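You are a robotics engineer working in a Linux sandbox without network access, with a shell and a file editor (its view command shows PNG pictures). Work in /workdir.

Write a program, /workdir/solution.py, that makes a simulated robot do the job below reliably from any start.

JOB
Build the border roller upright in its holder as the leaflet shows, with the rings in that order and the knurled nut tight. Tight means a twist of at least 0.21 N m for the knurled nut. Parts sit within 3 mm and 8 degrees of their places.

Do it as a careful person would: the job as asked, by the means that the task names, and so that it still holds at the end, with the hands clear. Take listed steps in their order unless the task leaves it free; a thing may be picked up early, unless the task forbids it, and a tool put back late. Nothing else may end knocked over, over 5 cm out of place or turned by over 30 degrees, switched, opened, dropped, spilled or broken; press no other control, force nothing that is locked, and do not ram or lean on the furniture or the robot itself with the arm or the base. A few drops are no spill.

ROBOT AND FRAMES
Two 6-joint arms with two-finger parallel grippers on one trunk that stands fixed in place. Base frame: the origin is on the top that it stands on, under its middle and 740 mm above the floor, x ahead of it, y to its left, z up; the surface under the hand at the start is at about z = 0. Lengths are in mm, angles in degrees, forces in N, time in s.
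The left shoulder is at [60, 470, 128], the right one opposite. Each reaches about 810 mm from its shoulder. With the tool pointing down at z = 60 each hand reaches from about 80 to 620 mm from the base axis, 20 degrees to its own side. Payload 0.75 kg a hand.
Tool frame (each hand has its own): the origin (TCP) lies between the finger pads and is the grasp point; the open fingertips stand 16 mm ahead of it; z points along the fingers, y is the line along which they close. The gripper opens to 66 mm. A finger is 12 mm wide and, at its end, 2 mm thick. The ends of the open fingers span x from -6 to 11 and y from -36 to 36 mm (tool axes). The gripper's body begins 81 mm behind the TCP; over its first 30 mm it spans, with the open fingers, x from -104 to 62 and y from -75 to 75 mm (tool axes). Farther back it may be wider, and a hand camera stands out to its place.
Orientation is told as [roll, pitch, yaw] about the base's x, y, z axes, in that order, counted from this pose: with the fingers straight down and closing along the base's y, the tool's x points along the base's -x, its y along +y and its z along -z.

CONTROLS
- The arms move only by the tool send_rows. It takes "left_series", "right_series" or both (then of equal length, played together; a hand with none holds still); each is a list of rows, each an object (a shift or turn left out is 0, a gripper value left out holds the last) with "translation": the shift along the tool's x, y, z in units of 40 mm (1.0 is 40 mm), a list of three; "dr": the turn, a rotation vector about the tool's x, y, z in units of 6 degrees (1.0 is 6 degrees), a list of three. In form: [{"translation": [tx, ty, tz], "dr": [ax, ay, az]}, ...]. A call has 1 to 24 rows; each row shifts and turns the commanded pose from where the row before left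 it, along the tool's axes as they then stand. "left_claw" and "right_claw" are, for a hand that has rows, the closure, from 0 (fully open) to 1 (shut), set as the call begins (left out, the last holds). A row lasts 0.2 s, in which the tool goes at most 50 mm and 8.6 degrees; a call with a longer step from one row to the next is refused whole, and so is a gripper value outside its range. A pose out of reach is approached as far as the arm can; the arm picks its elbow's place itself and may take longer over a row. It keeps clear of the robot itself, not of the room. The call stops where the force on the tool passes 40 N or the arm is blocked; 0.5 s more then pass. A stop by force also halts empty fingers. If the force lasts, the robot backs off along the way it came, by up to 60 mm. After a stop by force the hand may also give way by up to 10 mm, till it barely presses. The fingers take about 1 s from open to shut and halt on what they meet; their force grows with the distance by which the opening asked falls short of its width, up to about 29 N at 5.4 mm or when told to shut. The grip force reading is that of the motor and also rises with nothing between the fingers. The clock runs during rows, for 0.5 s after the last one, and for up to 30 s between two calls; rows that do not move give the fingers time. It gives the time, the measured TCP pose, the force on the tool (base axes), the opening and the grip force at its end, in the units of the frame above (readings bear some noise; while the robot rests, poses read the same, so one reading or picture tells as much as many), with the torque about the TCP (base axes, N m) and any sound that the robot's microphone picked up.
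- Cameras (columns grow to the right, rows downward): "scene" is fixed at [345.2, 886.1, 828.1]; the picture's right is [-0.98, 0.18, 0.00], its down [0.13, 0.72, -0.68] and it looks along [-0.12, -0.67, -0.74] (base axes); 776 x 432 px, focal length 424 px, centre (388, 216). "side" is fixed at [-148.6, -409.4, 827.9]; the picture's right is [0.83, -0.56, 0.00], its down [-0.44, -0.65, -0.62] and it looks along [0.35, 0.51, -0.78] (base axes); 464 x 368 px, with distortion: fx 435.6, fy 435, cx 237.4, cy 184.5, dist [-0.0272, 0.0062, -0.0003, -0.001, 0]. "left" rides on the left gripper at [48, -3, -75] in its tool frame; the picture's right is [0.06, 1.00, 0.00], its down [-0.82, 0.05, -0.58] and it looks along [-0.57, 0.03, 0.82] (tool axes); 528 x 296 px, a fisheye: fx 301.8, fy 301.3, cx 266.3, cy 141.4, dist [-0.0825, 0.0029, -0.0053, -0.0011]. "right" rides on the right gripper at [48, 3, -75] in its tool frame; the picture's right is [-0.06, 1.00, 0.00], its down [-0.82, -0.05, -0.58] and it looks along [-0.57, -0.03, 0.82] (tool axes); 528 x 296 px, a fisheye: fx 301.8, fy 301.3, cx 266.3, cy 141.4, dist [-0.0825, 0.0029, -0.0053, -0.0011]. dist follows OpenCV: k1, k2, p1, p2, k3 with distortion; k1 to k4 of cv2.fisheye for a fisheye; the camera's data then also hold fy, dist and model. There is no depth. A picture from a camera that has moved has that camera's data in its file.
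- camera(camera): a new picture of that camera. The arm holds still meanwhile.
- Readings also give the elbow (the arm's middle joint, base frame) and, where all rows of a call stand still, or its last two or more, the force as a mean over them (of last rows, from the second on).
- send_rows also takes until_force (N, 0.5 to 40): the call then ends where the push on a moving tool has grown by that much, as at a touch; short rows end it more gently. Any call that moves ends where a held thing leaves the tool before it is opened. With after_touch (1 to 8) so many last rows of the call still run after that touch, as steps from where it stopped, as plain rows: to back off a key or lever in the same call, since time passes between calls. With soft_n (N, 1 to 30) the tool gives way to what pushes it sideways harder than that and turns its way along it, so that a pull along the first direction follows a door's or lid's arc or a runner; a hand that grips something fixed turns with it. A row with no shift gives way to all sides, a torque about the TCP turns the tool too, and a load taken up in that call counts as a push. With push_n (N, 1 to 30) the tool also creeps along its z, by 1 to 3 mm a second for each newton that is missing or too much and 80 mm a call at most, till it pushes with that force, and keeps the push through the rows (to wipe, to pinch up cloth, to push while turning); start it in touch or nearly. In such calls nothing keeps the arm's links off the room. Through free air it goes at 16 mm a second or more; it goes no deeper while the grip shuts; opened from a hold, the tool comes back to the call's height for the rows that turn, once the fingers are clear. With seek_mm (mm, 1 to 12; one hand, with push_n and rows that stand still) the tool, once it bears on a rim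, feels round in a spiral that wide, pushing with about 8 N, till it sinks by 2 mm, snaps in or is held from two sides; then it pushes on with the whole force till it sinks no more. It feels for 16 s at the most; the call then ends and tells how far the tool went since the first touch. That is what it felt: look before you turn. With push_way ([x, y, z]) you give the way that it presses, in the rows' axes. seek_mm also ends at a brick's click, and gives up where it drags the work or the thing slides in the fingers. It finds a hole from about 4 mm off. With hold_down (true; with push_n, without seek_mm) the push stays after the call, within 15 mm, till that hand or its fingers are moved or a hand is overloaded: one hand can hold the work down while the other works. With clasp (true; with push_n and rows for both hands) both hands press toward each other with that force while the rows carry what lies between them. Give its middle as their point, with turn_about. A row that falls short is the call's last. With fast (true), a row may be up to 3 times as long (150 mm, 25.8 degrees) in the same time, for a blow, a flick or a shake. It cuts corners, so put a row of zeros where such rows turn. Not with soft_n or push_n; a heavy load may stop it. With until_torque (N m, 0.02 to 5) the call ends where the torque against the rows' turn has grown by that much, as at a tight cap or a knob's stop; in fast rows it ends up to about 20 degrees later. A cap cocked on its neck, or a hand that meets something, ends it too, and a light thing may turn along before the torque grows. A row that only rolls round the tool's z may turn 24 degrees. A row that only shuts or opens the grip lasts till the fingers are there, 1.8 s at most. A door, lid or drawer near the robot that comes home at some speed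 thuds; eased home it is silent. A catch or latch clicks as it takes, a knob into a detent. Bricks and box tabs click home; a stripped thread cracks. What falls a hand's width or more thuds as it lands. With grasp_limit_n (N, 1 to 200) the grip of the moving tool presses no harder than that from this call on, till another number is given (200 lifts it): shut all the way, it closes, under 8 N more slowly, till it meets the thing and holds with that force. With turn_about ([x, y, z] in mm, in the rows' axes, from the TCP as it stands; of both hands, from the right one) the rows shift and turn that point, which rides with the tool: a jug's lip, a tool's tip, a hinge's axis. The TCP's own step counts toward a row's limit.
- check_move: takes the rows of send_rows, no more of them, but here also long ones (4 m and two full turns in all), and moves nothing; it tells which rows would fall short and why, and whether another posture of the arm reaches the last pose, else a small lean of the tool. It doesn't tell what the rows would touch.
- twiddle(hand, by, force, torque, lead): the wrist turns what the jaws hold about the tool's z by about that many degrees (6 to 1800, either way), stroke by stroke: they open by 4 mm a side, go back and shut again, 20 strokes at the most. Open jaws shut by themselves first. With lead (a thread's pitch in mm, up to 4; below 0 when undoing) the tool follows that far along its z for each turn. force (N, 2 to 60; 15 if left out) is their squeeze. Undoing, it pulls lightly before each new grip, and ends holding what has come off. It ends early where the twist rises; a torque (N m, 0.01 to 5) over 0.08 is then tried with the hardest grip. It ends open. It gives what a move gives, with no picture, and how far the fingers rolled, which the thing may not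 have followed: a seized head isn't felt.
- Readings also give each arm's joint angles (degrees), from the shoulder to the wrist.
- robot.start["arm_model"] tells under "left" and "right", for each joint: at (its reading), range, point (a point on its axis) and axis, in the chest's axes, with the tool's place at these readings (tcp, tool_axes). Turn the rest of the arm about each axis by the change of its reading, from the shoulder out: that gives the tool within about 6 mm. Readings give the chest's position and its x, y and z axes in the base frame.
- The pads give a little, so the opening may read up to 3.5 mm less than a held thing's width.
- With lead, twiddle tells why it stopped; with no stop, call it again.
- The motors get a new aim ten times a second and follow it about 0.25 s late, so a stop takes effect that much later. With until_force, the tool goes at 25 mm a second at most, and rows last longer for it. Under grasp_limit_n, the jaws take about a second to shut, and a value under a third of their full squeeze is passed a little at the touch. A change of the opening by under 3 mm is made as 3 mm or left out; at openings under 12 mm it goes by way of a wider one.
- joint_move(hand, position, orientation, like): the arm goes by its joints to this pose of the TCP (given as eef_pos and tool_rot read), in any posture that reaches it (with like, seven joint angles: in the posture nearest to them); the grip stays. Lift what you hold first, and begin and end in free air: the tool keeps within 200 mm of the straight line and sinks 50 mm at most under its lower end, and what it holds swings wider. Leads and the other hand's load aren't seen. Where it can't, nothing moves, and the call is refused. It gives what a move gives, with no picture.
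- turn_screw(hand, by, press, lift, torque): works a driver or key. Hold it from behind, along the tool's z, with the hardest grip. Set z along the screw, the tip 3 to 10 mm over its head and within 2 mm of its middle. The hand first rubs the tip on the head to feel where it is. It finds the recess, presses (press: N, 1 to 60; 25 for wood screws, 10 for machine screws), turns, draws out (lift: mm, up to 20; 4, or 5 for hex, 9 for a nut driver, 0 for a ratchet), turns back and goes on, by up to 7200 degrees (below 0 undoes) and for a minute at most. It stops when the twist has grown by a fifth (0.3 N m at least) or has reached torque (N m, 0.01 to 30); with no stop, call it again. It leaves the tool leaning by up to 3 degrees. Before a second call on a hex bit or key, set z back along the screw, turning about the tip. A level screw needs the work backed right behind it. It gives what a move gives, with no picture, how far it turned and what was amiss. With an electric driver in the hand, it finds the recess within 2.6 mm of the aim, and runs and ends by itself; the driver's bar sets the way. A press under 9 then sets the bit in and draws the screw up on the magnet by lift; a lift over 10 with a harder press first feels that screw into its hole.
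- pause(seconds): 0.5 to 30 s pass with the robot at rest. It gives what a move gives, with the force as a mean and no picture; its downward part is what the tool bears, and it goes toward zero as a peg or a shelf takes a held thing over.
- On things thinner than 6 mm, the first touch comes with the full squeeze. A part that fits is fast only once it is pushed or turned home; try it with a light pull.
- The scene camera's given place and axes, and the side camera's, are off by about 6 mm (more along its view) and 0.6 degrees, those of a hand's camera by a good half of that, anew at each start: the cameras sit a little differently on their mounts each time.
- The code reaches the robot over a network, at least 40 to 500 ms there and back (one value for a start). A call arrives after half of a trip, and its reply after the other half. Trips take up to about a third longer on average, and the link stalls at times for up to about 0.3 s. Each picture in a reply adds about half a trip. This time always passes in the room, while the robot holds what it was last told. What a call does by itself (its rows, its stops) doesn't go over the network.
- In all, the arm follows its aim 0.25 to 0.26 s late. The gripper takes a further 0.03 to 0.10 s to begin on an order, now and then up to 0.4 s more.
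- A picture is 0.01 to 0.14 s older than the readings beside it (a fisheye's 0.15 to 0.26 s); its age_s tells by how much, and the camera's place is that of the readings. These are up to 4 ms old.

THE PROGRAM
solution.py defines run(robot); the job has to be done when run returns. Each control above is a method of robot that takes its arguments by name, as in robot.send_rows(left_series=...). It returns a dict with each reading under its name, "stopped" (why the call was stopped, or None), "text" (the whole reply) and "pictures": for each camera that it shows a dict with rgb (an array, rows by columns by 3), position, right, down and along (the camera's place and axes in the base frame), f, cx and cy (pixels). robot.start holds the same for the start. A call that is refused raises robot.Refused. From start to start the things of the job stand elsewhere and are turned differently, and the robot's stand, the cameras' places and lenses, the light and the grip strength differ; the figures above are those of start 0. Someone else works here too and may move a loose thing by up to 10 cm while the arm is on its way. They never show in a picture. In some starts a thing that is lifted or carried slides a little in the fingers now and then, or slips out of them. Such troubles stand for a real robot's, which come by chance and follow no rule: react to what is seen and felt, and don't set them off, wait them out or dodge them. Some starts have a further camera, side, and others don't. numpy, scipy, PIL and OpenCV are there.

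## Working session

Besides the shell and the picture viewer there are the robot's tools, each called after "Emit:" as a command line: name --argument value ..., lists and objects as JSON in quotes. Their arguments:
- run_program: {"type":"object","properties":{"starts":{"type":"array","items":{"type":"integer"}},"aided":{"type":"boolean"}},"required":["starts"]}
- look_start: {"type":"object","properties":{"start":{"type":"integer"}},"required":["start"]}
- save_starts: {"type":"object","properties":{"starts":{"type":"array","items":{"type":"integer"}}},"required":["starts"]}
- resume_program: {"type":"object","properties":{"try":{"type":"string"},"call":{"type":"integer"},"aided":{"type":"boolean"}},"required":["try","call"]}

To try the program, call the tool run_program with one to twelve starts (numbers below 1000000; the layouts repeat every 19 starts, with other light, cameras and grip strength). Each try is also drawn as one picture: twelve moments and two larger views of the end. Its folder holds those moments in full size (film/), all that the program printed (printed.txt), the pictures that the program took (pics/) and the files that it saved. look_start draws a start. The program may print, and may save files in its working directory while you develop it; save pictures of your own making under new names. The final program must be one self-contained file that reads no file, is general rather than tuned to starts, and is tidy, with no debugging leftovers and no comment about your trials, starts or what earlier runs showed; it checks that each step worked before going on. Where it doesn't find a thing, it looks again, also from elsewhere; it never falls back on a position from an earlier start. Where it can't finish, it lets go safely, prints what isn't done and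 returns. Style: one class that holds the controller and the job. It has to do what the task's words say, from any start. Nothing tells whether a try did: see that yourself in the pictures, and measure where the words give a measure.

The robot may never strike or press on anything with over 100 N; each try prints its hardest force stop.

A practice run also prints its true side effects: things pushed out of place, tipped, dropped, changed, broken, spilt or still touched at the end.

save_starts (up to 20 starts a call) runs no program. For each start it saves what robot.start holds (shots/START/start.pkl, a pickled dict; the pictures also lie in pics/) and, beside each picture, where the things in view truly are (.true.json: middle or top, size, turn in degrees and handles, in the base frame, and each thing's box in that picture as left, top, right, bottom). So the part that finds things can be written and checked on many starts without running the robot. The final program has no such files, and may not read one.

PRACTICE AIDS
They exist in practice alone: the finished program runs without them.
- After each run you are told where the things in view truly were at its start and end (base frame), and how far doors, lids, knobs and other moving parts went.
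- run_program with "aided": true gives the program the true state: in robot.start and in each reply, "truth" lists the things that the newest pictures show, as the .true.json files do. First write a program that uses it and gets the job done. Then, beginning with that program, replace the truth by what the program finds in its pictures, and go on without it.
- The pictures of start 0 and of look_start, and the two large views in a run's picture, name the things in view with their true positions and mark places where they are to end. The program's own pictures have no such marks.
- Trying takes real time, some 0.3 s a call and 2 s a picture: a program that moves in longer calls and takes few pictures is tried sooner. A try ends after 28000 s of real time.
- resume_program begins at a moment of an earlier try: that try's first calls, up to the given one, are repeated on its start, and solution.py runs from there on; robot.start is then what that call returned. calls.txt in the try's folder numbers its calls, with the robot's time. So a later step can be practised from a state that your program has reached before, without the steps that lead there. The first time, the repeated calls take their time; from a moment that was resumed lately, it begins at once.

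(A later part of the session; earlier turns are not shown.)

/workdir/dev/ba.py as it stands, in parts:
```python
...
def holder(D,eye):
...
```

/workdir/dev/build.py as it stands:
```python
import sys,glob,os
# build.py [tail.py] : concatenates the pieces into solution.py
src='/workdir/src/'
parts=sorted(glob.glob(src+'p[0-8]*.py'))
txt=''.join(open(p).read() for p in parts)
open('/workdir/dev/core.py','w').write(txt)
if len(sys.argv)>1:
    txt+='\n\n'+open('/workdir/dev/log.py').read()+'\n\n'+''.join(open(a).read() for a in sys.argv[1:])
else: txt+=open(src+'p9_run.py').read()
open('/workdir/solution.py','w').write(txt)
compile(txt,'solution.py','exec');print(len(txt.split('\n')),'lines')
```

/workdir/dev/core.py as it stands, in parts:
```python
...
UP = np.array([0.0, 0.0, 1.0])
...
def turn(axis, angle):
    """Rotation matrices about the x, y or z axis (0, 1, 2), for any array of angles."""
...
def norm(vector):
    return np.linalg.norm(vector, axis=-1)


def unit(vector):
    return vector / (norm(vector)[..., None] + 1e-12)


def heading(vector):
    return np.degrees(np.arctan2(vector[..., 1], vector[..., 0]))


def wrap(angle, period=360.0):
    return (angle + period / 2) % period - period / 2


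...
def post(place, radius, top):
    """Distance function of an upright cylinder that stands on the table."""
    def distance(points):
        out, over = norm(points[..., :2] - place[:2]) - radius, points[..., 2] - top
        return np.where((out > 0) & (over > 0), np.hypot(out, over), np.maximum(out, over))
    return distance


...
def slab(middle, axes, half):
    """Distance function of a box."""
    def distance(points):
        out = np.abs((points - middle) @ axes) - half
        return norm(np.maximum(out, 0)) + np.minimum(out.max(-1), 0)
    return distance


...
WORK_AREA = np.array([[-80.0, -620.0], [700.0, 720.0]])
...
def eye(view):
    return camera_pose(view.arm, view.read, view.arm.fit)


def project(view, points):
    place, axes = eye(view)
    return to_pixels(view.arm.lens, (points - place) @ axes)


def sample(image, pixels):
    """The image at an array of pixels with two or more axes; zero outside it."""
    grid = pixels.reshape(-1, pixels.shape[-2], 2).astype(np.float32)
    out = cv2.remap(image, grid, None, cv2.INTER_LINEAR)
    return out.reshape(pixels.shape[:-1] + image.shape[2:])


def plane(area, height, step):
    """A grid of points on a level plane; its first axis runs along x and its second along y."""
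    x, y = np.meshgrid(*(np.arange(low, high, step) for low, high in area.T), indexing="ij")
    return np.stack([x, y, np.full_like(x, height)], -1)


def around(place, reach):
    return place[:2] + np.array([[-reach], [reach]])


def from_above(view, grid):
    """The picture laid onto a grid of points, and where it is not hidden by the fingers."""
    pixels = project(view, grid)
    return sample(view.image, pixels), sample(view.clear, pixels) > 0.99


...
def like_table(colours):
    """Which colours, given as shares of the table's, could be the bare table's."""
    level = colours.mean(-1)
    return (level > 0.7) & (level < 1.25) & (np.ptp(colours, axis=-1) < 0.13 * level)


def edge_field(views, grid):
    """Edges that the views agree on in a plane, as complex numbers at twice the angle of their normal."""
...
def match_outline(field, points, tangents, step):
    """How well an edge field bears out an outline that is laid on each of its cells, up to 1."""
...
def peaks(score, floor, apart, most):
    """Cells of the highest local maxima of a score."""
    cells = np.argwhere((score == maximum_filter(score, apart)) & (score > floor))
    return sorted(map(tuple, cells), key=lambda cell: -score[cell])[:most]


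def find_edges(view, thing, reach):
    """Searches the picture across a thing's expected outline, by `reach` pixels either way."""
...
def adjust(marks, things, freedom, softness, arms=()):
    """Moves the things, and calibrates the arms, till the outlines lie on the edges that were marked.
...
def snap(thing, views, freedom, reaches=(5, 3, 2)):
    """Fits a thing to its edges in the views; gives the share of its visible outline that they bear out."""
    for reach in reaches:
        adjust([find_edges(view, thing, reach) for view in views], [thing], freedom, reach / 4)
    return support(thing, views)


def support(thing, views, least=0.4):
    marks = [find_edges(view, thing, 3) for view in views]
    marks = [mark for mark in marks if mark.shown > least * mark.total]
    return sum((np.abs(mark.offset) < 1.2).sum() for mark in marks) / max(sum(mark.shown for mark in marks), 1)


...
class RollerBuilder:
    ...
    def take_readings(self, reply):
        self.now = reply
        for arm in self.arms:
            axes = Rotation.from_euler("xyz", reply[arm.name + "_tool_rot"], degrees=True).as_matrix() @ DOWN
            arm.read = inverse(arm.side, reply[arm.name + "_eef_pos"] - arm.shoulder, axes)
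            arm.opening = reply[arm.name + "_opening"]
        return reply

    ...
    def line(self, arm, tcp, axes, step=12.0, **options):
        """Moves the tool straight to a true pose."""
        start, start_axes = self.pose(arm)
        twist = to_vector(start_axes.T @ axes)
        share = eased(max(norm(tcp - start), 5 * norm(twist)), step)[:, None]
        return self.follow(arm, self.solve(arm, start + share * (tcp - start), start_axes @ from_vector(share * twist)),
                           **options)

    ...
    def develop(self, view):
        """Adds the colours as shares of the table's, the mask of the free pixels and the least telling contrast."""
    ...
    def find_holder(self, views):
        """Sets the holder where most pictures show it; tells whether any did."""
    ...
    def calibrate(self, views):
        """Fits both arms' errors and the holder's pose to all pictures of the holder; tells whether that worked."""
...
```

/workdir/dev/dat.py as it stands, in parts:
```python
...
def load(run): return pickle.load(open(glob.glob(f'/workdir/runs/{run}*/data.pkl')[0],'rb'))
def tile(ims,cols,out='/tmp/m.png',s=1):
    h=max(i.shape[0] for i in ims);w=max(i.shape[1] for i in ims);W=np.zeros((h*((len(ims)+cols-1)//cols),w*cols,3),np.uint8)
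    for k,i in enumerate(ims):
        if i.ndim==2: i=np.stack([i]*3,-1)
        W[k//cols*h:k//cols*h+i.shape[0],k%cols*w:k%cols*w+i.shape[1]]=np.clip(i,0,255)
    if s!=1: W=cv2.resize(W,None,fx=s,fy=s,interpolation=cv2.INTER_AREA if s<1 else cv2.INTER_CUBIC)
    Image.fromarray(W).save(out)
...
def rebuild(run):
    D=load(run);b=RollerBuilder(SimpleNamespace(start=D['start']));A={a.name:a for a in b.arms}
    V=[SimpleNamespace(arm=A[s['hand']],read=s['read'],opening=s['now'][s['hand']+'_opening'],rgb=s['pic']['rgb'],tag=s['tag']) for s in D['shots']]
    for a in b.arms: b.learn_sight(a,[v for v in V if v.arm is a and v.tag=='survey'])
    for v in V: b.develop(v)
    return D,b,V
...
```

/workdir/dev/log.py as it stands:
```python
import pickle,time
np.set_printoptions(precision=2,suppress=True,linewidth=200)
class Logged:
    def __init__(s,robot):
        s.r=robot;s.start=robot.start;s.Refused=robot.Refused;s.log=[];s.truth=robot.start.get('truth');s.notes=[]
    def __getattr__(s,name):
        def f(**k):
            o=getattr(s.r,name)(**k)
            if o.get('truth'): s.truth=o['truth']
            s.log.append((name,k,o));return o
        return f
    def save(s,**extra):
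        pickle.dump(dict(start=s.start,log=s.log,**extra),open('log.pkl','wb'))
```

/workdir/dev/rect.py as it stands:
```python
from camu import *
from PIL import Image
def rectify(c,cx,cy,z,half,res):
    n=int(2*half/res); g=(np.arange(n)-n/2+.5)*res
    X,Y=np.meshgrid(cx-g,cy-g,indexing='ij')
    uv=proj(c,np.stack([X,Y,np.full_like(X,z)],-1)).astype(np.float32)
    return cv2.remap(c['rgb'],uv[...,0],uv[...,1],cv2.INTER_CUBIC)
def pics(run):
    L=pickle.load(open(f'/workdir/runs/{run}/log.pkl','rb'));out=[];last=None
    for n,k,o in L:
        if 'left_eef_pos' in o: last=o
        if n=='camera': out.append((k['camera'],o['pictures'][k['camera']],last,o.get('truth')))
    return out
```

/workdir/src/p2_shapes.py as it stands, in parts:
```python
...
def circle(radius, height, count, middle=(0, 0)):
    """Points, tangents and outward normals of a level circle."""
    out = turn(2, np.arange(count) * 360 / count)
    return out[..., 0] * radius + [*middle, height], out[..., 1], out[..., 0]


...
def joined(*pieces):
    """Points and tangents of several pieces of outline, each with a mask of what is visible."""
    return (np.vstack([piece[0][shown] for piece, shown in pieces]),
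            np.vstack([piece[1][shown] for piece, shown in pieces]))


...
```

View /tmp/m.png

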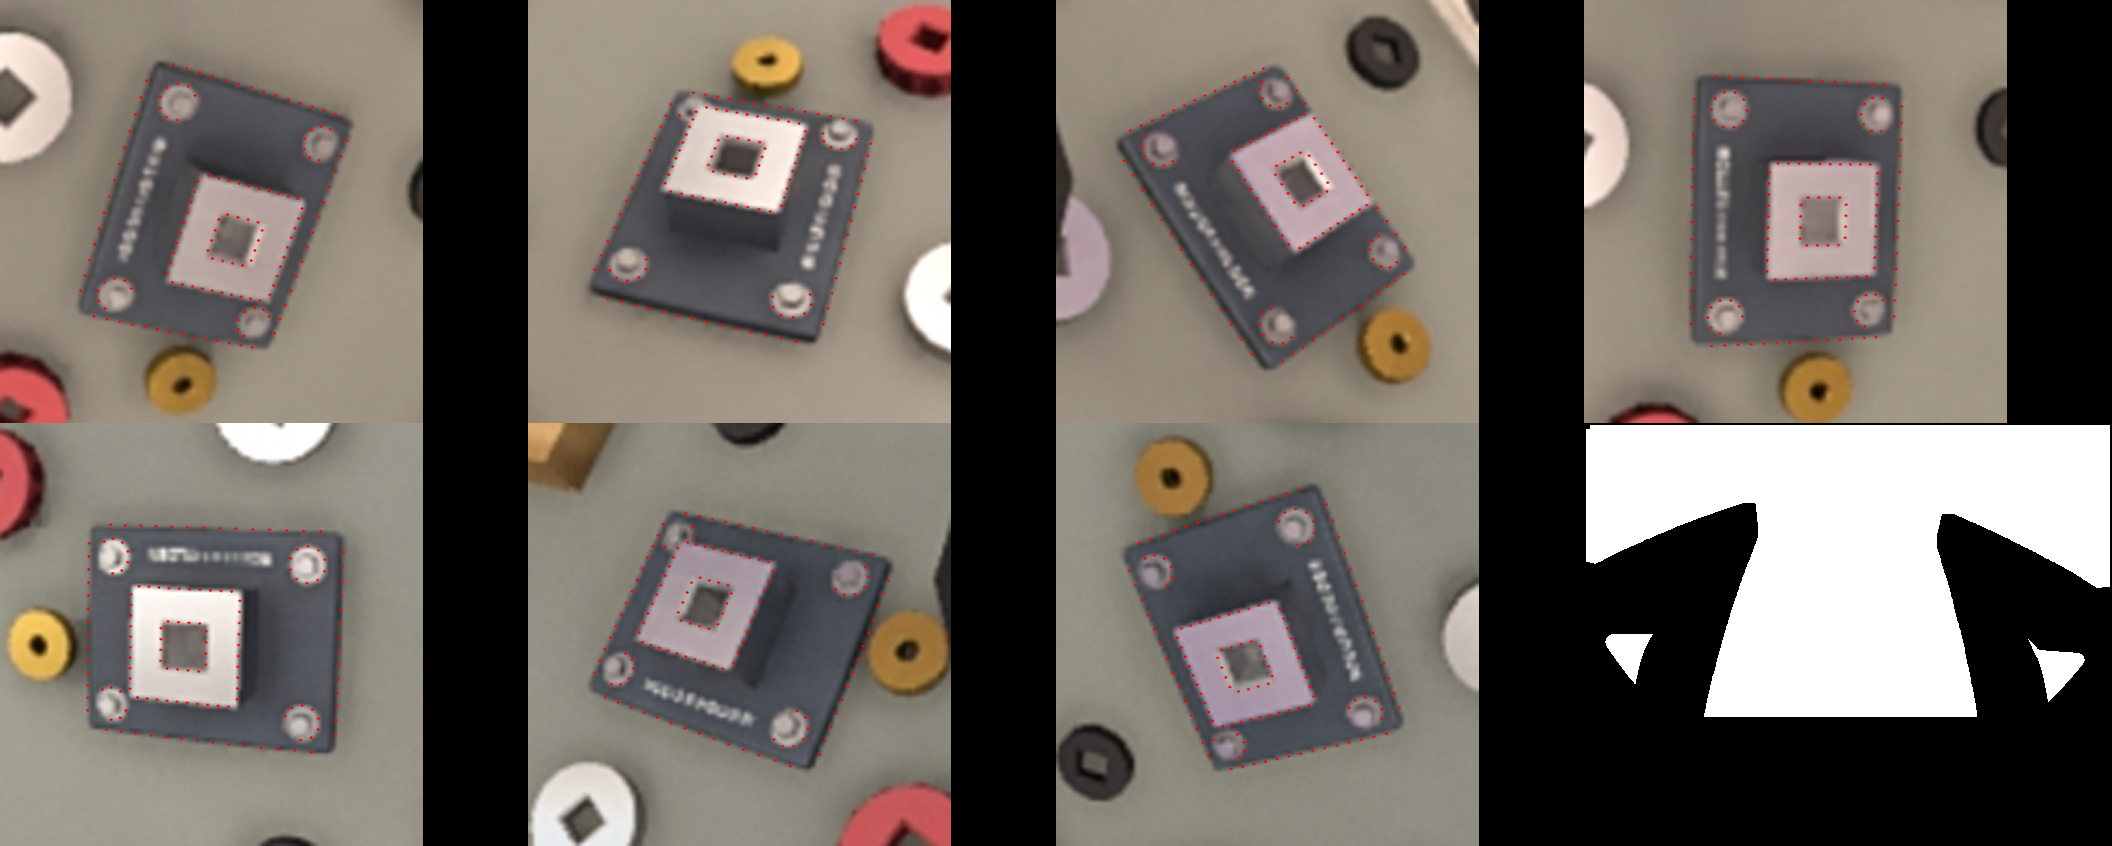

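```bash
cd /workdir/dev; cat > old.py <<'EOF'
from dat import *
from rect import pics
def oldviews():
    D,b,V=rebuild('006_start0');b.find_holder(V[18:]);b.calibrate(V);A={a.name:a for a in b.arms};O=[]
    for h,c,rd,_ in pics('003_start0'):
        if h not in A: continue
        b.take_readings(rd);O.append(b.develop(SimpleNamespace(arm=A[h],read=A[h].read,opening=66,rgb=c['rgb'])))
    return D,b,V,O
EOF
python3 - <<'EOF'
from old import *
D,b,V,O=oldviews()
print([round(support(b.holder,[v]),2) for v in O])
ims=[]
for v in O[7:10]:
    p=np.array([196.5,79.7,0]);e=eye(v)[0];d=unit((e-p)*[1,1,0]);u=np.cross(UP,d);print(e,heading(d))
    s=.2;U,Z=np.meshgrid(np.arange(-25,25,s),np.arange(165,-8,-s));X=p+U[...,None]*u+Z[...,None]*UP
    im=cv2.remap(v.rgb,project(v,X).astype(np.float32),None,cv2.INTER_CUBIC)
    for g in range(0,165,10): y=int((165-g)/s);cv2.line(im,(0,y),(30,y),(255,255,0),1);cv2.line(im,(220,y),(250,y),(255,255,0),1);cv2.putText(im,str(g),(0,y),0,.4,(255,255,255))
    ims.append(im)
col=[]
for v,p,z in((O[4],(397.5,202),16),(O[5],(416.5,409),10),(O[1],(280.4,146.5),34.4)):
    g=plane(around(np.array(p),30),z,.21);col.append(cv2.remap(v.rgb,project(v,g).astype(np.float32),None,cv2.INTER_CUBIC)[:,:286])
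ims.append(np.vstack(col))
col=[]
for v,p,z in((O[10],(326.5,-121),12),(O[11],(326.5,-121),12),(O[12],(245.5,-81),10)):
    g=plane(around(np.array(p),30),z,.21);col.append(cv2.remap(v.rgb,project(v,g).astype(np.float32),None,cv2.INTER_CUBIC)[:,:286])
ims.append(np.vstack(col))
tile(ims,5,s=1.3)
EOF
```

```text
[np.float64(0.33), np.float64(0.49), np.float64(0.09), 0.0, 0.0, 0.0, 0.0, 0.0, np.float64(0.08), 0.0, 0.0, 0.0, 0.0]
[196.19 202.01 161.94] 90.14555086239528
[195.37 270.17 121.44] 90.34048679212863
[191.72 221.89  79.46] 91.92640496845449
```

View /tmp/m.png

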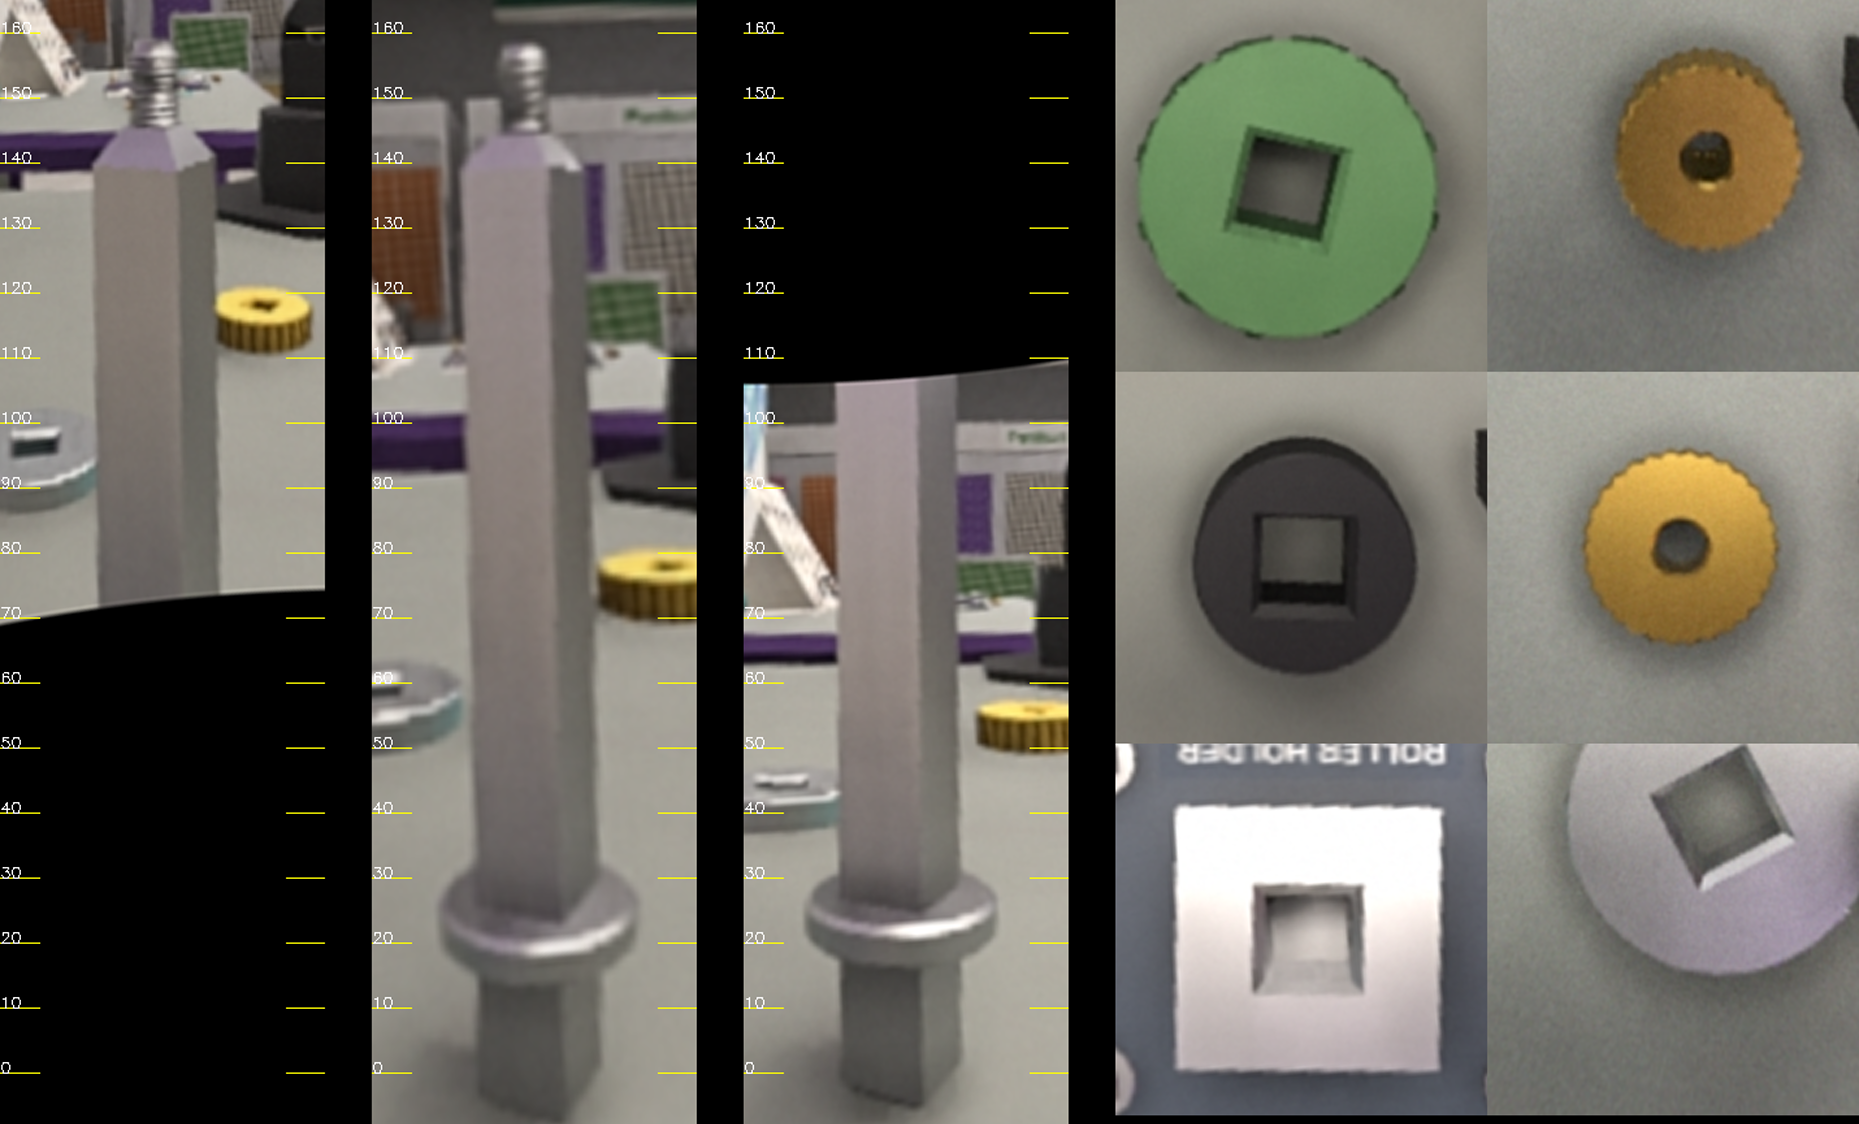

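```bash
cd /workdir/dev; python3 - <<'EOF'
from old import *
D,b,V,O=oldviews()
H=b.holder
def rep(vs):
    for v in vs:
        t=SimpleNamespace(**vars(H));s=snap(t,[v],(20,20,20,0,0,10),(8,4,2));print(v.arm.name,(t.place-H.place),round(s,2),round(norm(eye(v)[0]-H.place)),v.read.round())
rep(O[:3]);f0=b.arms[0].fit.copy()
W=[v for v in V if support(H,[v])>.6]
for reach in(8,5,3,2): adjust([find_edges(v,H,reach) for v in W+O[:3]],[H],(30,30,0,0,0,10),reach/4,b.arms)
print(f0,'\n',b.arms[0].fit,H.place)
rep(O[:3]+[v for v in W if v.arm.name=='left'])
EOF
```

```text
left [-2.32 -0.82 -2.45] 0.99 230 [47. 15. 90. 18. 92. 45.]
left [ 1.74  0.89 -4.93] 1.0 170 [46. 20. 95. 18. 83. 41.]
left [ 1.94  1.22 -0.82] 0.99 141 [ 57.  11. 110.   0.  59.  56.]
[-0.36  0.67 -0.1   2.63 -1.02  0.35  0.23 -0.19  3.32  1.09  3.18  4.66  0.29  0.16  0.09] 
 [-0.31  0.36 -0.1   2.61 -0.95  0.55  0.22 -0.12  1.28  0.18  1.11  2.8  -0.08  0.23  0.14] [280.29 146.51   0.  ]
left [-3.1  -1.5  -0.79] 1.0 232 [47. 15. 90. 18. 92. 45.]
left [ 0.59 -0.06 -3.32] 1.0 172 [46. 20. 95. 18. 83. 41.]
left [0.04 0.05 0.01] 0.98 143 [ 57.  11. 110.   0.  59.  56.]
left [0.23 0.81 1.67] 1.0 592 [-10.  -0.  70.   0. 100. 160.]
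left [0.32 0.42 1.87] 1.0 383 [ 50.  14.  56.  -0. 115.  -0.]
left [-0.25  1.    2.55] 1.0 419 [ 50.  -0.  71.   0. 115. -45.]
left [0.3  0.23 3.23] 1.0 416 [  50.    0.   70.   -0.  100. -160.]
left [0.67 1.44 3.4 ] 0.96 458 [  30.  -15.   85.   -0.  100. -160.]
left [0.14 0.7  2.47] 1.0 429 [ 40.  -0.  70.  -0. 115.  -0.]
left [ 1.43 -0.75  4.16] 0.99 375 [  50.   27.   44.   -2.  104. -160.]
left [-0.02  0.72  0.97] 0.99 375 [  52.  -52.  139.   -8.   39. -151.]
left [-0.61 -0.08  0.19] 0.97 376 [ 102.  -25.  123.  -55.   71. -111.]
left [-0.47  0.91  1.43] 0.99 377 [ 28. -20. 110.  24.  96.  -0.]
left [-0.4  -1.67  2.21] 0.92 375 [ 76.  39.  30.  -8. 118. 133.]
left [-0.24 -0.1   0.17] 0.88 374 [ 87.  -8.  99. -19.  72. 151.]
left [-0.21  0.13  1.14] 1.0 330 [ 47. -38. 137.  18.  33. 156.]
```

```bash
cd /workdir/src && cat >> p2_shapes.py <<'EOF'


# Radius of the top face, thickness and width in the fingers.
SIZES = {"end disc": (24.3, 10.0, 50.0), "spacer": (18.1, 10.0, 37.0), "nut": (15.2, 12.0, 31.0),
         "blue ring": (24.1, 16.0, 50.0), "red ring": (24.1, 16.0, 50.0),
         "yellow ring": (24.1, 16.0, 50.0), "green ring": (24.1, 16.0, 50.0)}
LEAFLET_ORDER = ("end disc", "blue ring", "spacer", "red ring", "spacer", "yellow ring", "spacer", "green ring",
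                 "end disc")
# Heights along the spindle, from the end of its foot.
COLLAR_LOW, COLLAR_HIGH, BAR_TOP, TAPER_TOP, STUD_TOP = 22.0, 27.0, 139.0, 145.0, 157.0
BAR, COLLAR, STUD = 7.0, 15.0, 3.8
FLAT, UPRIGHT, ANY_WAY = (10, 10, 0, 0, 0, 0), (10, 10, 0, 0, 0, 15), (10, 10, 10, 10, 10, 10)


def new_part(name, place, axes):
    """A ring, spacer, end disc or nut; its place is the middle of its lower face."""
    radius, height, width = SIZES[name]

    def outline(viewer):
        top, bottom = circle(radius, height, 40), circle(radius, 0, 40)
        facing = ((viewer - bottom[0]) * bottom[2]).sum(1) / (viewer[2] - height)
        if name == "spacer":
            return joined((top, facing < 0.03), (bottom, facing >= 0.03))
        return joined((top, slice(None)))

    return SimpleNamespace(name=name, place=place, axes=axes, outline=outline, height=height, width=width)


def upright_lines(feet, low, high, count):
    """Points and tangents of lines along z that rise from the given points of the xy plane."""
    heights = np.tile(np.linspace(low, high, count), len(feet))
    return np.c_[np.repeat(feet, count, 0), heights], np.tile(UP, (len(heights), 1))


def spindle_outline(viewer):
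    def beside_bar(points):
        share = np.linspace(0, 1, 12)[:, None, None] * 30 / norm(viewer - points)[:, None]
        path = points + share * (viewer - points)
        return (np.abs(path[..., :2]).max(-1) > BAR + 0.5).all(0)

    corners = np.array([[1, 1], [-1, 1], [-1, -1], [1, -1]]) * BAR
    toward = unit(viewer[:2])
    sideways = np.array([-toward[1], toward[0]])
    bearing = (corners - viewer[:2]) @ sideways / ((viewer[:2] - corners) @ toward)
    facing = np.abs(viewer[:2]) > BAR + 0.15 * norm(viewer[:2])
    shown = {np.argmin(bearing), np.argmax(bearing)} | ({np.argmax(corners @ toward)} if facing.all() else set())
    bar = upright_lines(corners[sorted(shown)], COLLAR_HIGH + 8, BAR_TOP - 3, 18)
    stud = upright_lines(np.outer([-STUD, STUD], sideways), TAPER_TOP + 2, STUD_TOP - 2, 3)
    near, far = (COLLAR_HIGH - 1, COLLAR_LOW + 1) if viewer[2] > COLLAR_HIGH else (COLLAR_LOW + 1, COLLAR_HIGH - 1)
    collar, tip = circle(COLLAR, near, 32), circle(STUD - 0.5, STUD_TOP, 10)
    collar[0][collar[2][:, :2] @ toward > 0, 2] = far
    return joined((bar, slice(None)), (stud, slice(None)), (collar, beside_bar(collar[0])),
                  (tip, (tip[2][:, :2] @ toward) * np.sign(viewer[2] - STUD_TOP) < -0.5))


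def new_spindle(place, axes):
    return SimpleNamespace(name="spindle", place=place, axes=axes, outline=spindle_outline, width=2 * BAR)


def face_colour(part, views):
    """The median colour of a part's top face, from those pictures that show it."""
    radius = SIZES[part.name][0]
    points = circle(max(radius - 6, 0.5 * radius + 6.3) if part.name != "nut" else 10, part.height, 24)[0]
    found = [from_above(view, (points @ part.axes.T + part.place)[None]) for view in views]
    colours = np.vstack([image[seen] for image, seen in found])
    return np.median(colours, axis=0) if len(colours) > 8 else np.ones(3)


def names_for(colour):
    """The parts that may have this colour."""
    red, green, blue = colour / colour.max()
    if colour.max() < 0.62 and min(red, green, blue) > 0.7:
        return {"spacer"}
    if min(red, green, blue) > 0.72:
        return {"end disc"}
    if blue == 1:
        return {"blue ring"}
    if green == 1 and red < 0.85:
        return {"green ring"}
    return {"red ring"} if green < 0.55 and green < blue + 0.12 else {"yellow ring", "nut"}


def read_hole(part, views):
    """Turns a part's axes to its square hole; gives how plainly that shows."""
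    local = plane(around(np.zeros(2), 14), part.height - 0.5, 0.5)
    field = edge_field(views, local @ part.axes.T + part.place)[0][norm(local[..., :2]) < 13]
    moment = (field * field).mean()
    part.axes = part.axes @ turn(2, np.angle(moment, deg=True) / 4)
    return abs(moment)


def spot_parts(views, area):
    """The rings, spacers, end discs and the nut that lie flat on the table, the surest first."""
    step = 2.0
    found = []
    for height, kinds in ((11, ("end disc", "spacer", "nut")), (16, ("blue ring",))):
        grid = plane(area, height, step)
        field = edge_field(views, grid)[0]
        for kind in kinds:
            score = match_outline(field, *circle(SIZES[kind][0], 0, 120)[:2], step)
            for cell in peaks(score, 0.2, 11, 14):
                part = new_part(kind, grid[cell] * [1, 1, 0], np.eye(3))
                for name in names_for(face_colour(part, views)):
                    if SIZES[name] == SIZES[kind]:
                        found.append(new_part(name, part.place, part.axes))
                        found[-1].score = score[cell]
    for part in found:
        showing = in_sight(part.place, views)
        part.support = snap(part, showing, FLAT, (4, 2.5))
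        part.hole = read_hole(part, showing)
        part.colour = face_colour(part, showing)
    return found


def in_sight(place, views, most=6):
    """The nearest pictures in which a place is not hidden by the fingers."""
    showing = [view for view in views if sample(view.clear, project(view, place[None, None]))[0, 0] > 0.99]
    return sorted(showing, key=lambda view: norm(eye(view)[0] - place))[:most]
EOF
cd ../dev; cat >> dat.py <<'EOF'
NAMES={'dot ring':'blue ring','diamond ring':'red ring','bar ring':'yellow ring','cross ring':'green ring','knurled nut':'nut'}
def cal(run):
    import os
    D,b,V=rebuild(run);f=f'/tmp/cal_{run}.pkl'
    if os.path.exists(f):
        fits,p,R=pickle.load(open(f,'rb'));b.holder=SimpleNamespace(place=p,axes=R,outline=holder_outline)
        for a,x in zip(b.arms,fits): a.fit=x
    else:
        assert b.find_holder([v for v in V if v.tag=='survey']);assert b.calibrate(V);pickle.dump(([a.fit for a in b.arms],b.holder.place,b.holder.axes),open(f,'wb'))
    T=D['truth'];blk=[t for t in T if t['name']=='spindle block'][0];h=np.array(blk['centre'])*[1,1,0]-[80,150,0]
    for t in T:
        t['name']=NAMES.get(t['name'],t['name']);t['p']=b.holder.axes@(np.array(t['centre'])-h)+b.holder.place;t['y']=t['yaw']+heading(b.holder.axes[:,0])
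    return D,b,V,T
EOF
python3 build.py /dev/null; python3 - <<'EOF'
from dat import *
for run in('006_start0','006_start12'):
    D,b,V,T=cal(run);t=time.time()
    F=spot_parts(V,WORK_AREA);print(time.time()-t)
    for p in F:
        t=min(T,key=lambda t:norm(t['p'][:2]-p.place[:2]));d=p.place[:2]-t['p'][:2]
        print('%-12s sc %.2f sup %.2f hole %.3f'%(p.name,p.score,p.support,p.hole),p.colour,p.place[:2].round(),*((t['name'],d,wrap(heading(p.axes[:,0])-t['y'],90).round(1)) if norm(d)<15 else ['FALSE']))
EOF
```

```text
817 lines
3.1530919075012207
end disc     sc 0.96 sup 0.93 hole 0.350 [1.46 1.47 1.55] [244. -80.] end disc [0.07 1.06] 0.4
end disc     sc 0.94 sup 0.88 hole 0.320 [1.48 1.49 1.57] [269.  16.] end disc [-0.21  0.82] 0.5
end disc     sc 0.49 sup 0.42 hole 0.005 [0.95 0.92 0.85] [ 327. -115.] nut [2.07 6.41] 34.8
end disc     sc 0.49 sup 0.71 hole 0.020 [1.03 1.01 1.05] [ 647. -256.] sealed dye bottle [-0.77  0.38] -30.1
end disc     sc 0.46 sup 0.71 hole 0.012 [1.03 1.   1.02] [ 635. -322.] sealed dye bottle [ 0.3  -0.97] -37.1
end disc     sc 0.40 sup 0.69 hole 0.008 [0.91 0.89 0.87] [ 628. -450.] sealed dye bottle [-6.67  1.15] -24.9
end disc     sc 0.37 sup 0.58 hole 0.003 [0.99 0.95 0.95] [ 648. -389.] sealed dye bottle [ 1.16 -3.05] -2.1
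spacer       sc 0.81 sup 1.00 hole 0.047 [0.4  0.39 0.41] [417. 407.] spacer [-1.06 -0.97] 0.4
spacer       sc 0.73 sup 0.99 hole 0.074 [0.52 0.51 0.52] [180. 587.] spacer [-1.11  0.94] 0.3
spacer       sc 0.73 sup 0.88 hole 0.030 [0.34 0.33 0.35] [512. -52.] spacer [-0.68 -0.09] -0.1
nut          sc 0.90 sup 1.00 hole 0.011 [1.32 1.04 0.52] [ 324. -121.] nut [-0.22  0.65] 35.9
nut          sc 0.53 sup 0.54 hole 0.101 [1.43 1.34 0.7 ] [ 136. -203.] yellow ring [-13.32  -2.38] -0.0
nut          sc 0.50 sup 0.52 hole 0.078 [1.43 1.35 0.7 ] [ 155. -199.] yellow ring [6.52 1.7 ] 0.1
yellow ring  sc 0.94 sup 1.00 hole 0.279 [1.48 1.37 0.82] [ 147. -201.] yellow ring [-1.47 -0.14] 0.1
blue ring    sc 0.94 sup 1.00 hole 0.259 [0.6  0.86 1.29] [204. 254.] blue ring [-0.1  -0.86] -0.0
red ring     sc 0.87 sup 0.87 hole 0.132 [1.25 0.54 0.61] [ 518. -127.] red ring [-1.74 -0.6 ] 0.3
green ring   sc 0.80 sup 0.97 hole 0.206 [0.75 1.02 0.73] [397. 200.] green ring [-0.81 -0.97] 0.0
3.1107840538024902
end disc     sc 0.97 sup 0.93 hole 0.347 [1.53 1.53 1.61] [239. -71.] end disc [0.64 0.27] -0.3
end disc     sc 0.95 sup 0.95 hole 0.340 [1.59 1.65 1.78] [ 116. -282.] end disc [0.37 0.87] -0.8
end disc     sc 0.73 sup 0.84 hole 0.136 [0.74 1.   0.73] [307. 297.] green ring [-1.72  1.93] 1.3
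end disc     sc 0.36 sup 0.70 hole 0.008 [0.89 0.76 0.76] [ 693. -557.] sealed dye bottle [-4.82  1.88] -23.5
end disc     sc 0.35 sup 0.37 hole 0.012 [0.91 0.85 0.74] [ 353. -172.] nut [6.75 1.1 ] -15.8
end disc     sc 0.34 sup 0.35 hole 0.040 [1.16 1.07 1.23] [345. -95.] FALSE
end disc     sc 0.33 sup 0.38 hole 0.008 [0.91 0.83 0.7 ] [ 338. -173.] nut [-8.72  0.24] 26.5
spacer       sc 0.85 sup 0.99 hole 0.088 [0.54 0.52 0.54] [ 256. -392.] spacer [-0.41 -0.72] 0.1
spacer       sc 0.82 sup 1.00 hole 0.073 [0.4  0.38 0.4 ] [440. -58.] spacer [-0.41 -0.08] -0.2
spacer       sc 0.81 sup 0.95 hole 0.102 [0.54 0.52 0.54] [117. -54.] spacer [ 0.84 -0.18] -0.5
nut          sc 0.93 sup 0.98 hole 0.012 [1.11 0.83 0.43] [ 346. -173.] nut [-0.13  0.2 ] -2.0
nut          sc 0.58 sup 0.61 hole 0.080 [1.56 1.33 0.6 ] [ 558. -346.] yellow ring [-5.79 -5.25] 1.1
red ring     sc 0.95 sup 1.00 hole 0.265 [1.36 0.58 0.65] [ 275. -202.] red ring [ 0.42 -0.16] -0.4
blue ring    sc 0.94 sup 1.00 hole 0.249 [0.58 0.87 1.32] [310.  64.] blue ring [ 0.22 -0.52] -1.1
yellow ring  sc 0.92 sup 0.97 hole 0.221 [1.57 1.35 0.62] [ 564. -340.] yellow ring [0.07 0.34] 0.3
```

```bash
cd /workdir/src && python3 - <<'EOF'
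s=open('p2_shapes.py').read()
a=s.index('def names_for');b=s.index('def read_hole')
s=s[:a]+'''def names_for(colour):
    """The parts that may have this colour."""
    red, green, blue = colour
    if green > 1.13 * max(red, blue):
        return {"green ring"}
    if blue > 1.45 * red:
        return {"blue ring"}
    if blue < 0.76 * green and red > 0.9 * green:
        return {"yellow ring", "nut"}
    if red > 1.4 * max(green, blue):
        return {"red ring"}
    return {name for name, fits in (("spacer", green < 0.78), ("end disc", green > 0.45)) if fits}


'''+s[b:]
a=s.index('def spot_parts')
s=s[:a]+'''def in_sight(place, views, most=6):
    """The nearest pictures in which a place is not hidden by the fingers."""
    showing = [view for view in views if sample(view.clear, project(view, place[None, None]))[0, 0] > 0.99]
    return sorted(showing, key=lambda view: norm(eye(view)[0] - place))[:most]


def spot_parts(views, area):
    """The rings, spacers, end discs and the nut that lie flat on the table, the surest first."""
    step = 2.0
    found = []
    for height, kinds in ((11, ("end disc", "spacer", "nut")), (16, ("blue ring",))):
        grid = plane(area, height, step)
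        field = edge_field(views, grid)[0]
        for kind in kinds:
            score = match_outline(field, *circle(SIZES[kind][0], 0, 120)[:2], step)
            for cell in peaks(score, 0.25, 11, 14):
                part = new_part(kind, grid[cell] * [1, 1, 0], np.eye(3))
                showing = in_sight(part.place, views)
                names = [name for name in names_for(face_colour(part, showing)) if SIZES[name] == SIZES[kind]]
                if names:
                    part = new_part(names[0], part.place, part.axes)
                    part.score = snap(part, showing, FLAT, (4, 2.5)) + score[cell]
                    if part.score > 1.15 and (kind == "nut" or read_hole(part, showing) > 0.022):
                        found.append(part)
    found.sort(key=lambda part: -part.score)
    return [part for i, part in enumerate(found) if all(norm(part.place - other.place) > 28 for other in found[:i])]


def fit_spindle(place, axes, views, freedom):
    """The spindle fitted from a rough pose, in whichever turn about its length suits the pictures best."""
    tries = [new_spindle(place, axes @ turn(2, roll)) for roll in (0, 22, 45, 68)]
    for spindle in tries:
        spindle.score = snap(spindle, views, freedom, (5, 3, 2))
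    return max(tries, key=lambda spindle: spindle.score)


def spot_spindle(views, area, taken):
    """The spindle, standing or lying, away from the places that are taken; None if it does not show."""
    step = 2.0
    grid = plane(area, COLLAR_HIGH - 1, step)
    free = np.min([norm(grid[..., :2] - place[:2]) - radius for place, radius in taken], axis=0) > 0
    score = match_outline(edge_field(views, grid)[0], *circle(COLLAR - 0.5, 0, 80)[:2], step) * free
    found = [fit_spindle(grid[cell] * [1, 1, 0], np.eye(3), in_sight(grid[cell] + 50 * UP, views), UPRIGHT)
             for cell in peaks(score, 0.15, 11, 5)]
    for spindle in found:
        print(spindle.place, spindle.score, heading(spindle.axes[:,0]))
    print([score[cell] for cell in peaks(score, 0.15, 11, 5)])
    best = max(found, key=lambda spindle: spindle.score, default=None)
    return best if best and best.score > 0.5 else None


def carve(views, known):
    """Distance function of whatever else stands on the table: the room that no picture sees through to the bare top."""
    step, levels = 5.0, (2, 45, 85, 125, 275)
    bare = [cv2.morphologyEx((like_table(view.image) & (view.clear > 0)).astype(np.uint8), cv2.MORPH_OPEN,
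                             np.ones((7, 7))).astype(np.float32) for view in views]
    grid = plane(WORK_AREA, 0, step)
    full = np.sum([sample(view.clear, project(view, grid)) for view in views], axis=0) > 0.99
    for solid in known:
        full &= solid(grid) > 9
    gaps = []
    for height in levels[:-1]:
        for view, mask in zip(views, bare):
            full &= sample(mask, project(view, grid + height * UP)) < 0.5
        full = cv2.morphologyEx(full.astype(np.uint8), cv2.MORPH_OPEN, np.ones((3, 3))) > 0
        gaps.append(cv2.distanceTransform((~full).astype(np.uint8), cv2.DIST_L2, 5) * step - step)

    def distance(points):
        cells = np.clip(np.round((points[..., :2] - WORK_AREA[0]) / step).astype(int), 0, np.array(full.shape) - 1)
        return np.min([np.hypot(np.maximum(gap[cells[..., 0], cells[..., 1]], 0), np.maximum(points[..., 2] - top, 0))
                       for gap, top in zip(gaps, levels[1:])], axis=0)

    return distance
'''
open('p2_shapes.py','w').write(s)
EOF
cd ../dev; python3 build.py /dev/null; python3 - <<'EOF'
from dat import *
ims=[]
for run in('006_start0','006_start12'):
    D,b,V,T=cal(run);t=time.time()
    F=spot_parts(V,WORK_AREA);print([(p.name,round(float(p.score),2)) for p in F],time.time()-t)
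    S=spot_spindle(V,WORK_AREA,[(p.place,20) for p in F]+[(b.holder.place,50)]);print(time.time()-t,[(t['p'],t['y']) for t in T if t['name']=='spindle'])
    known=[post(p.place,p.width/2,16) for p in F]+[post(S.place,15,160),slab(b.holder.place,b.holder.axes,np.array([45,55,35]))]
    d=carve(V,known);print(time.time()-t)
    g=plane(WORK_AREA,0,2);col=edge_field(V,g+5*UP)[1]*140
    for h,c in((40,(0,255,0)),(80,(0,0,255)),(120,(255,255,0)),(200,(255,0,0))):
        m=(d(g+h*UP)<.1).astype(np.uint8);col[(m-cv2.erode(m,np.ones((3,3))))>0]=c
    ims.append(col[::-1,::-1])
tile(ims,2,s=1.3)
EOF
```

```text
863 lines
[('yellow ring', 1.94), ('blue ring', 1.94), ('nut', 1.9), ('end disc', 1.89), ('end disc', 1.83), ('spacer', 1.81), ('green ring', 1.77), ('red ring', 1.74), ('spacer', 1.73), ('spacer', 1.61)] 3.7062909603118896
[507.42  69.41   0.  ] 0.5042918454935622 75.3129143882179
[ 627.86 -381.58    0.  ] 0.4880952380952381 72.1202469845431
[ 616.91 -442.52    0.  ] 0.5806451612903226 5.841533657601911
[486.96 363.98   0.  ] 0.44221105527638194 75.54944372565903
[196.69  80.75   0.  ] 0.6680672268907563 64.374637098184
[np.float32(0.46963534), np.float32(0.40860757), np.float32(0.39388734), np.float32(0.35979867), np.float32(0.33381957)]
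6.20815110206604 [(array([195.94,  80.13,  79.  ]), np.float64(64.59591996625547))]
7.183077812194824
[('red ring', 1.95), ('blue ring', 1.94), ('nut', 1.92), ('end disc', 1.91), ('yellow ring', 1.9), ('end disc', 1.9), ('spacer', 1.84), ('spacer', 1.82), ('spacer', 1.76), ('green ring', 1.66)] 3.910665988922119
[ 529.22 -179.46    0.  ] 0.46973365617433416 6.1173250061506605
[136.82 184.4    0.  ] 0.7168539325842697 28.210457692983923
[ 679.72 -551.42    0.  ] 0.531317494600432 -3.64079748009577
[ 691.66 -485.9     0.  ] 0.47668393782383417 4.367751224057858
[493.7  117.95   0.  ] 0.4470588235294118 -6.602122247476074
[np.float32(0.4938107), np.float32(0.41605985), np.float32(0.3752035), np.float32(0.34770876), np.float32(0.34206727)]
6.387787103652954 [(array([136.66, 183.99,  79.  ]), np.float64(32.42948852525963))]
7.31245756149292
```

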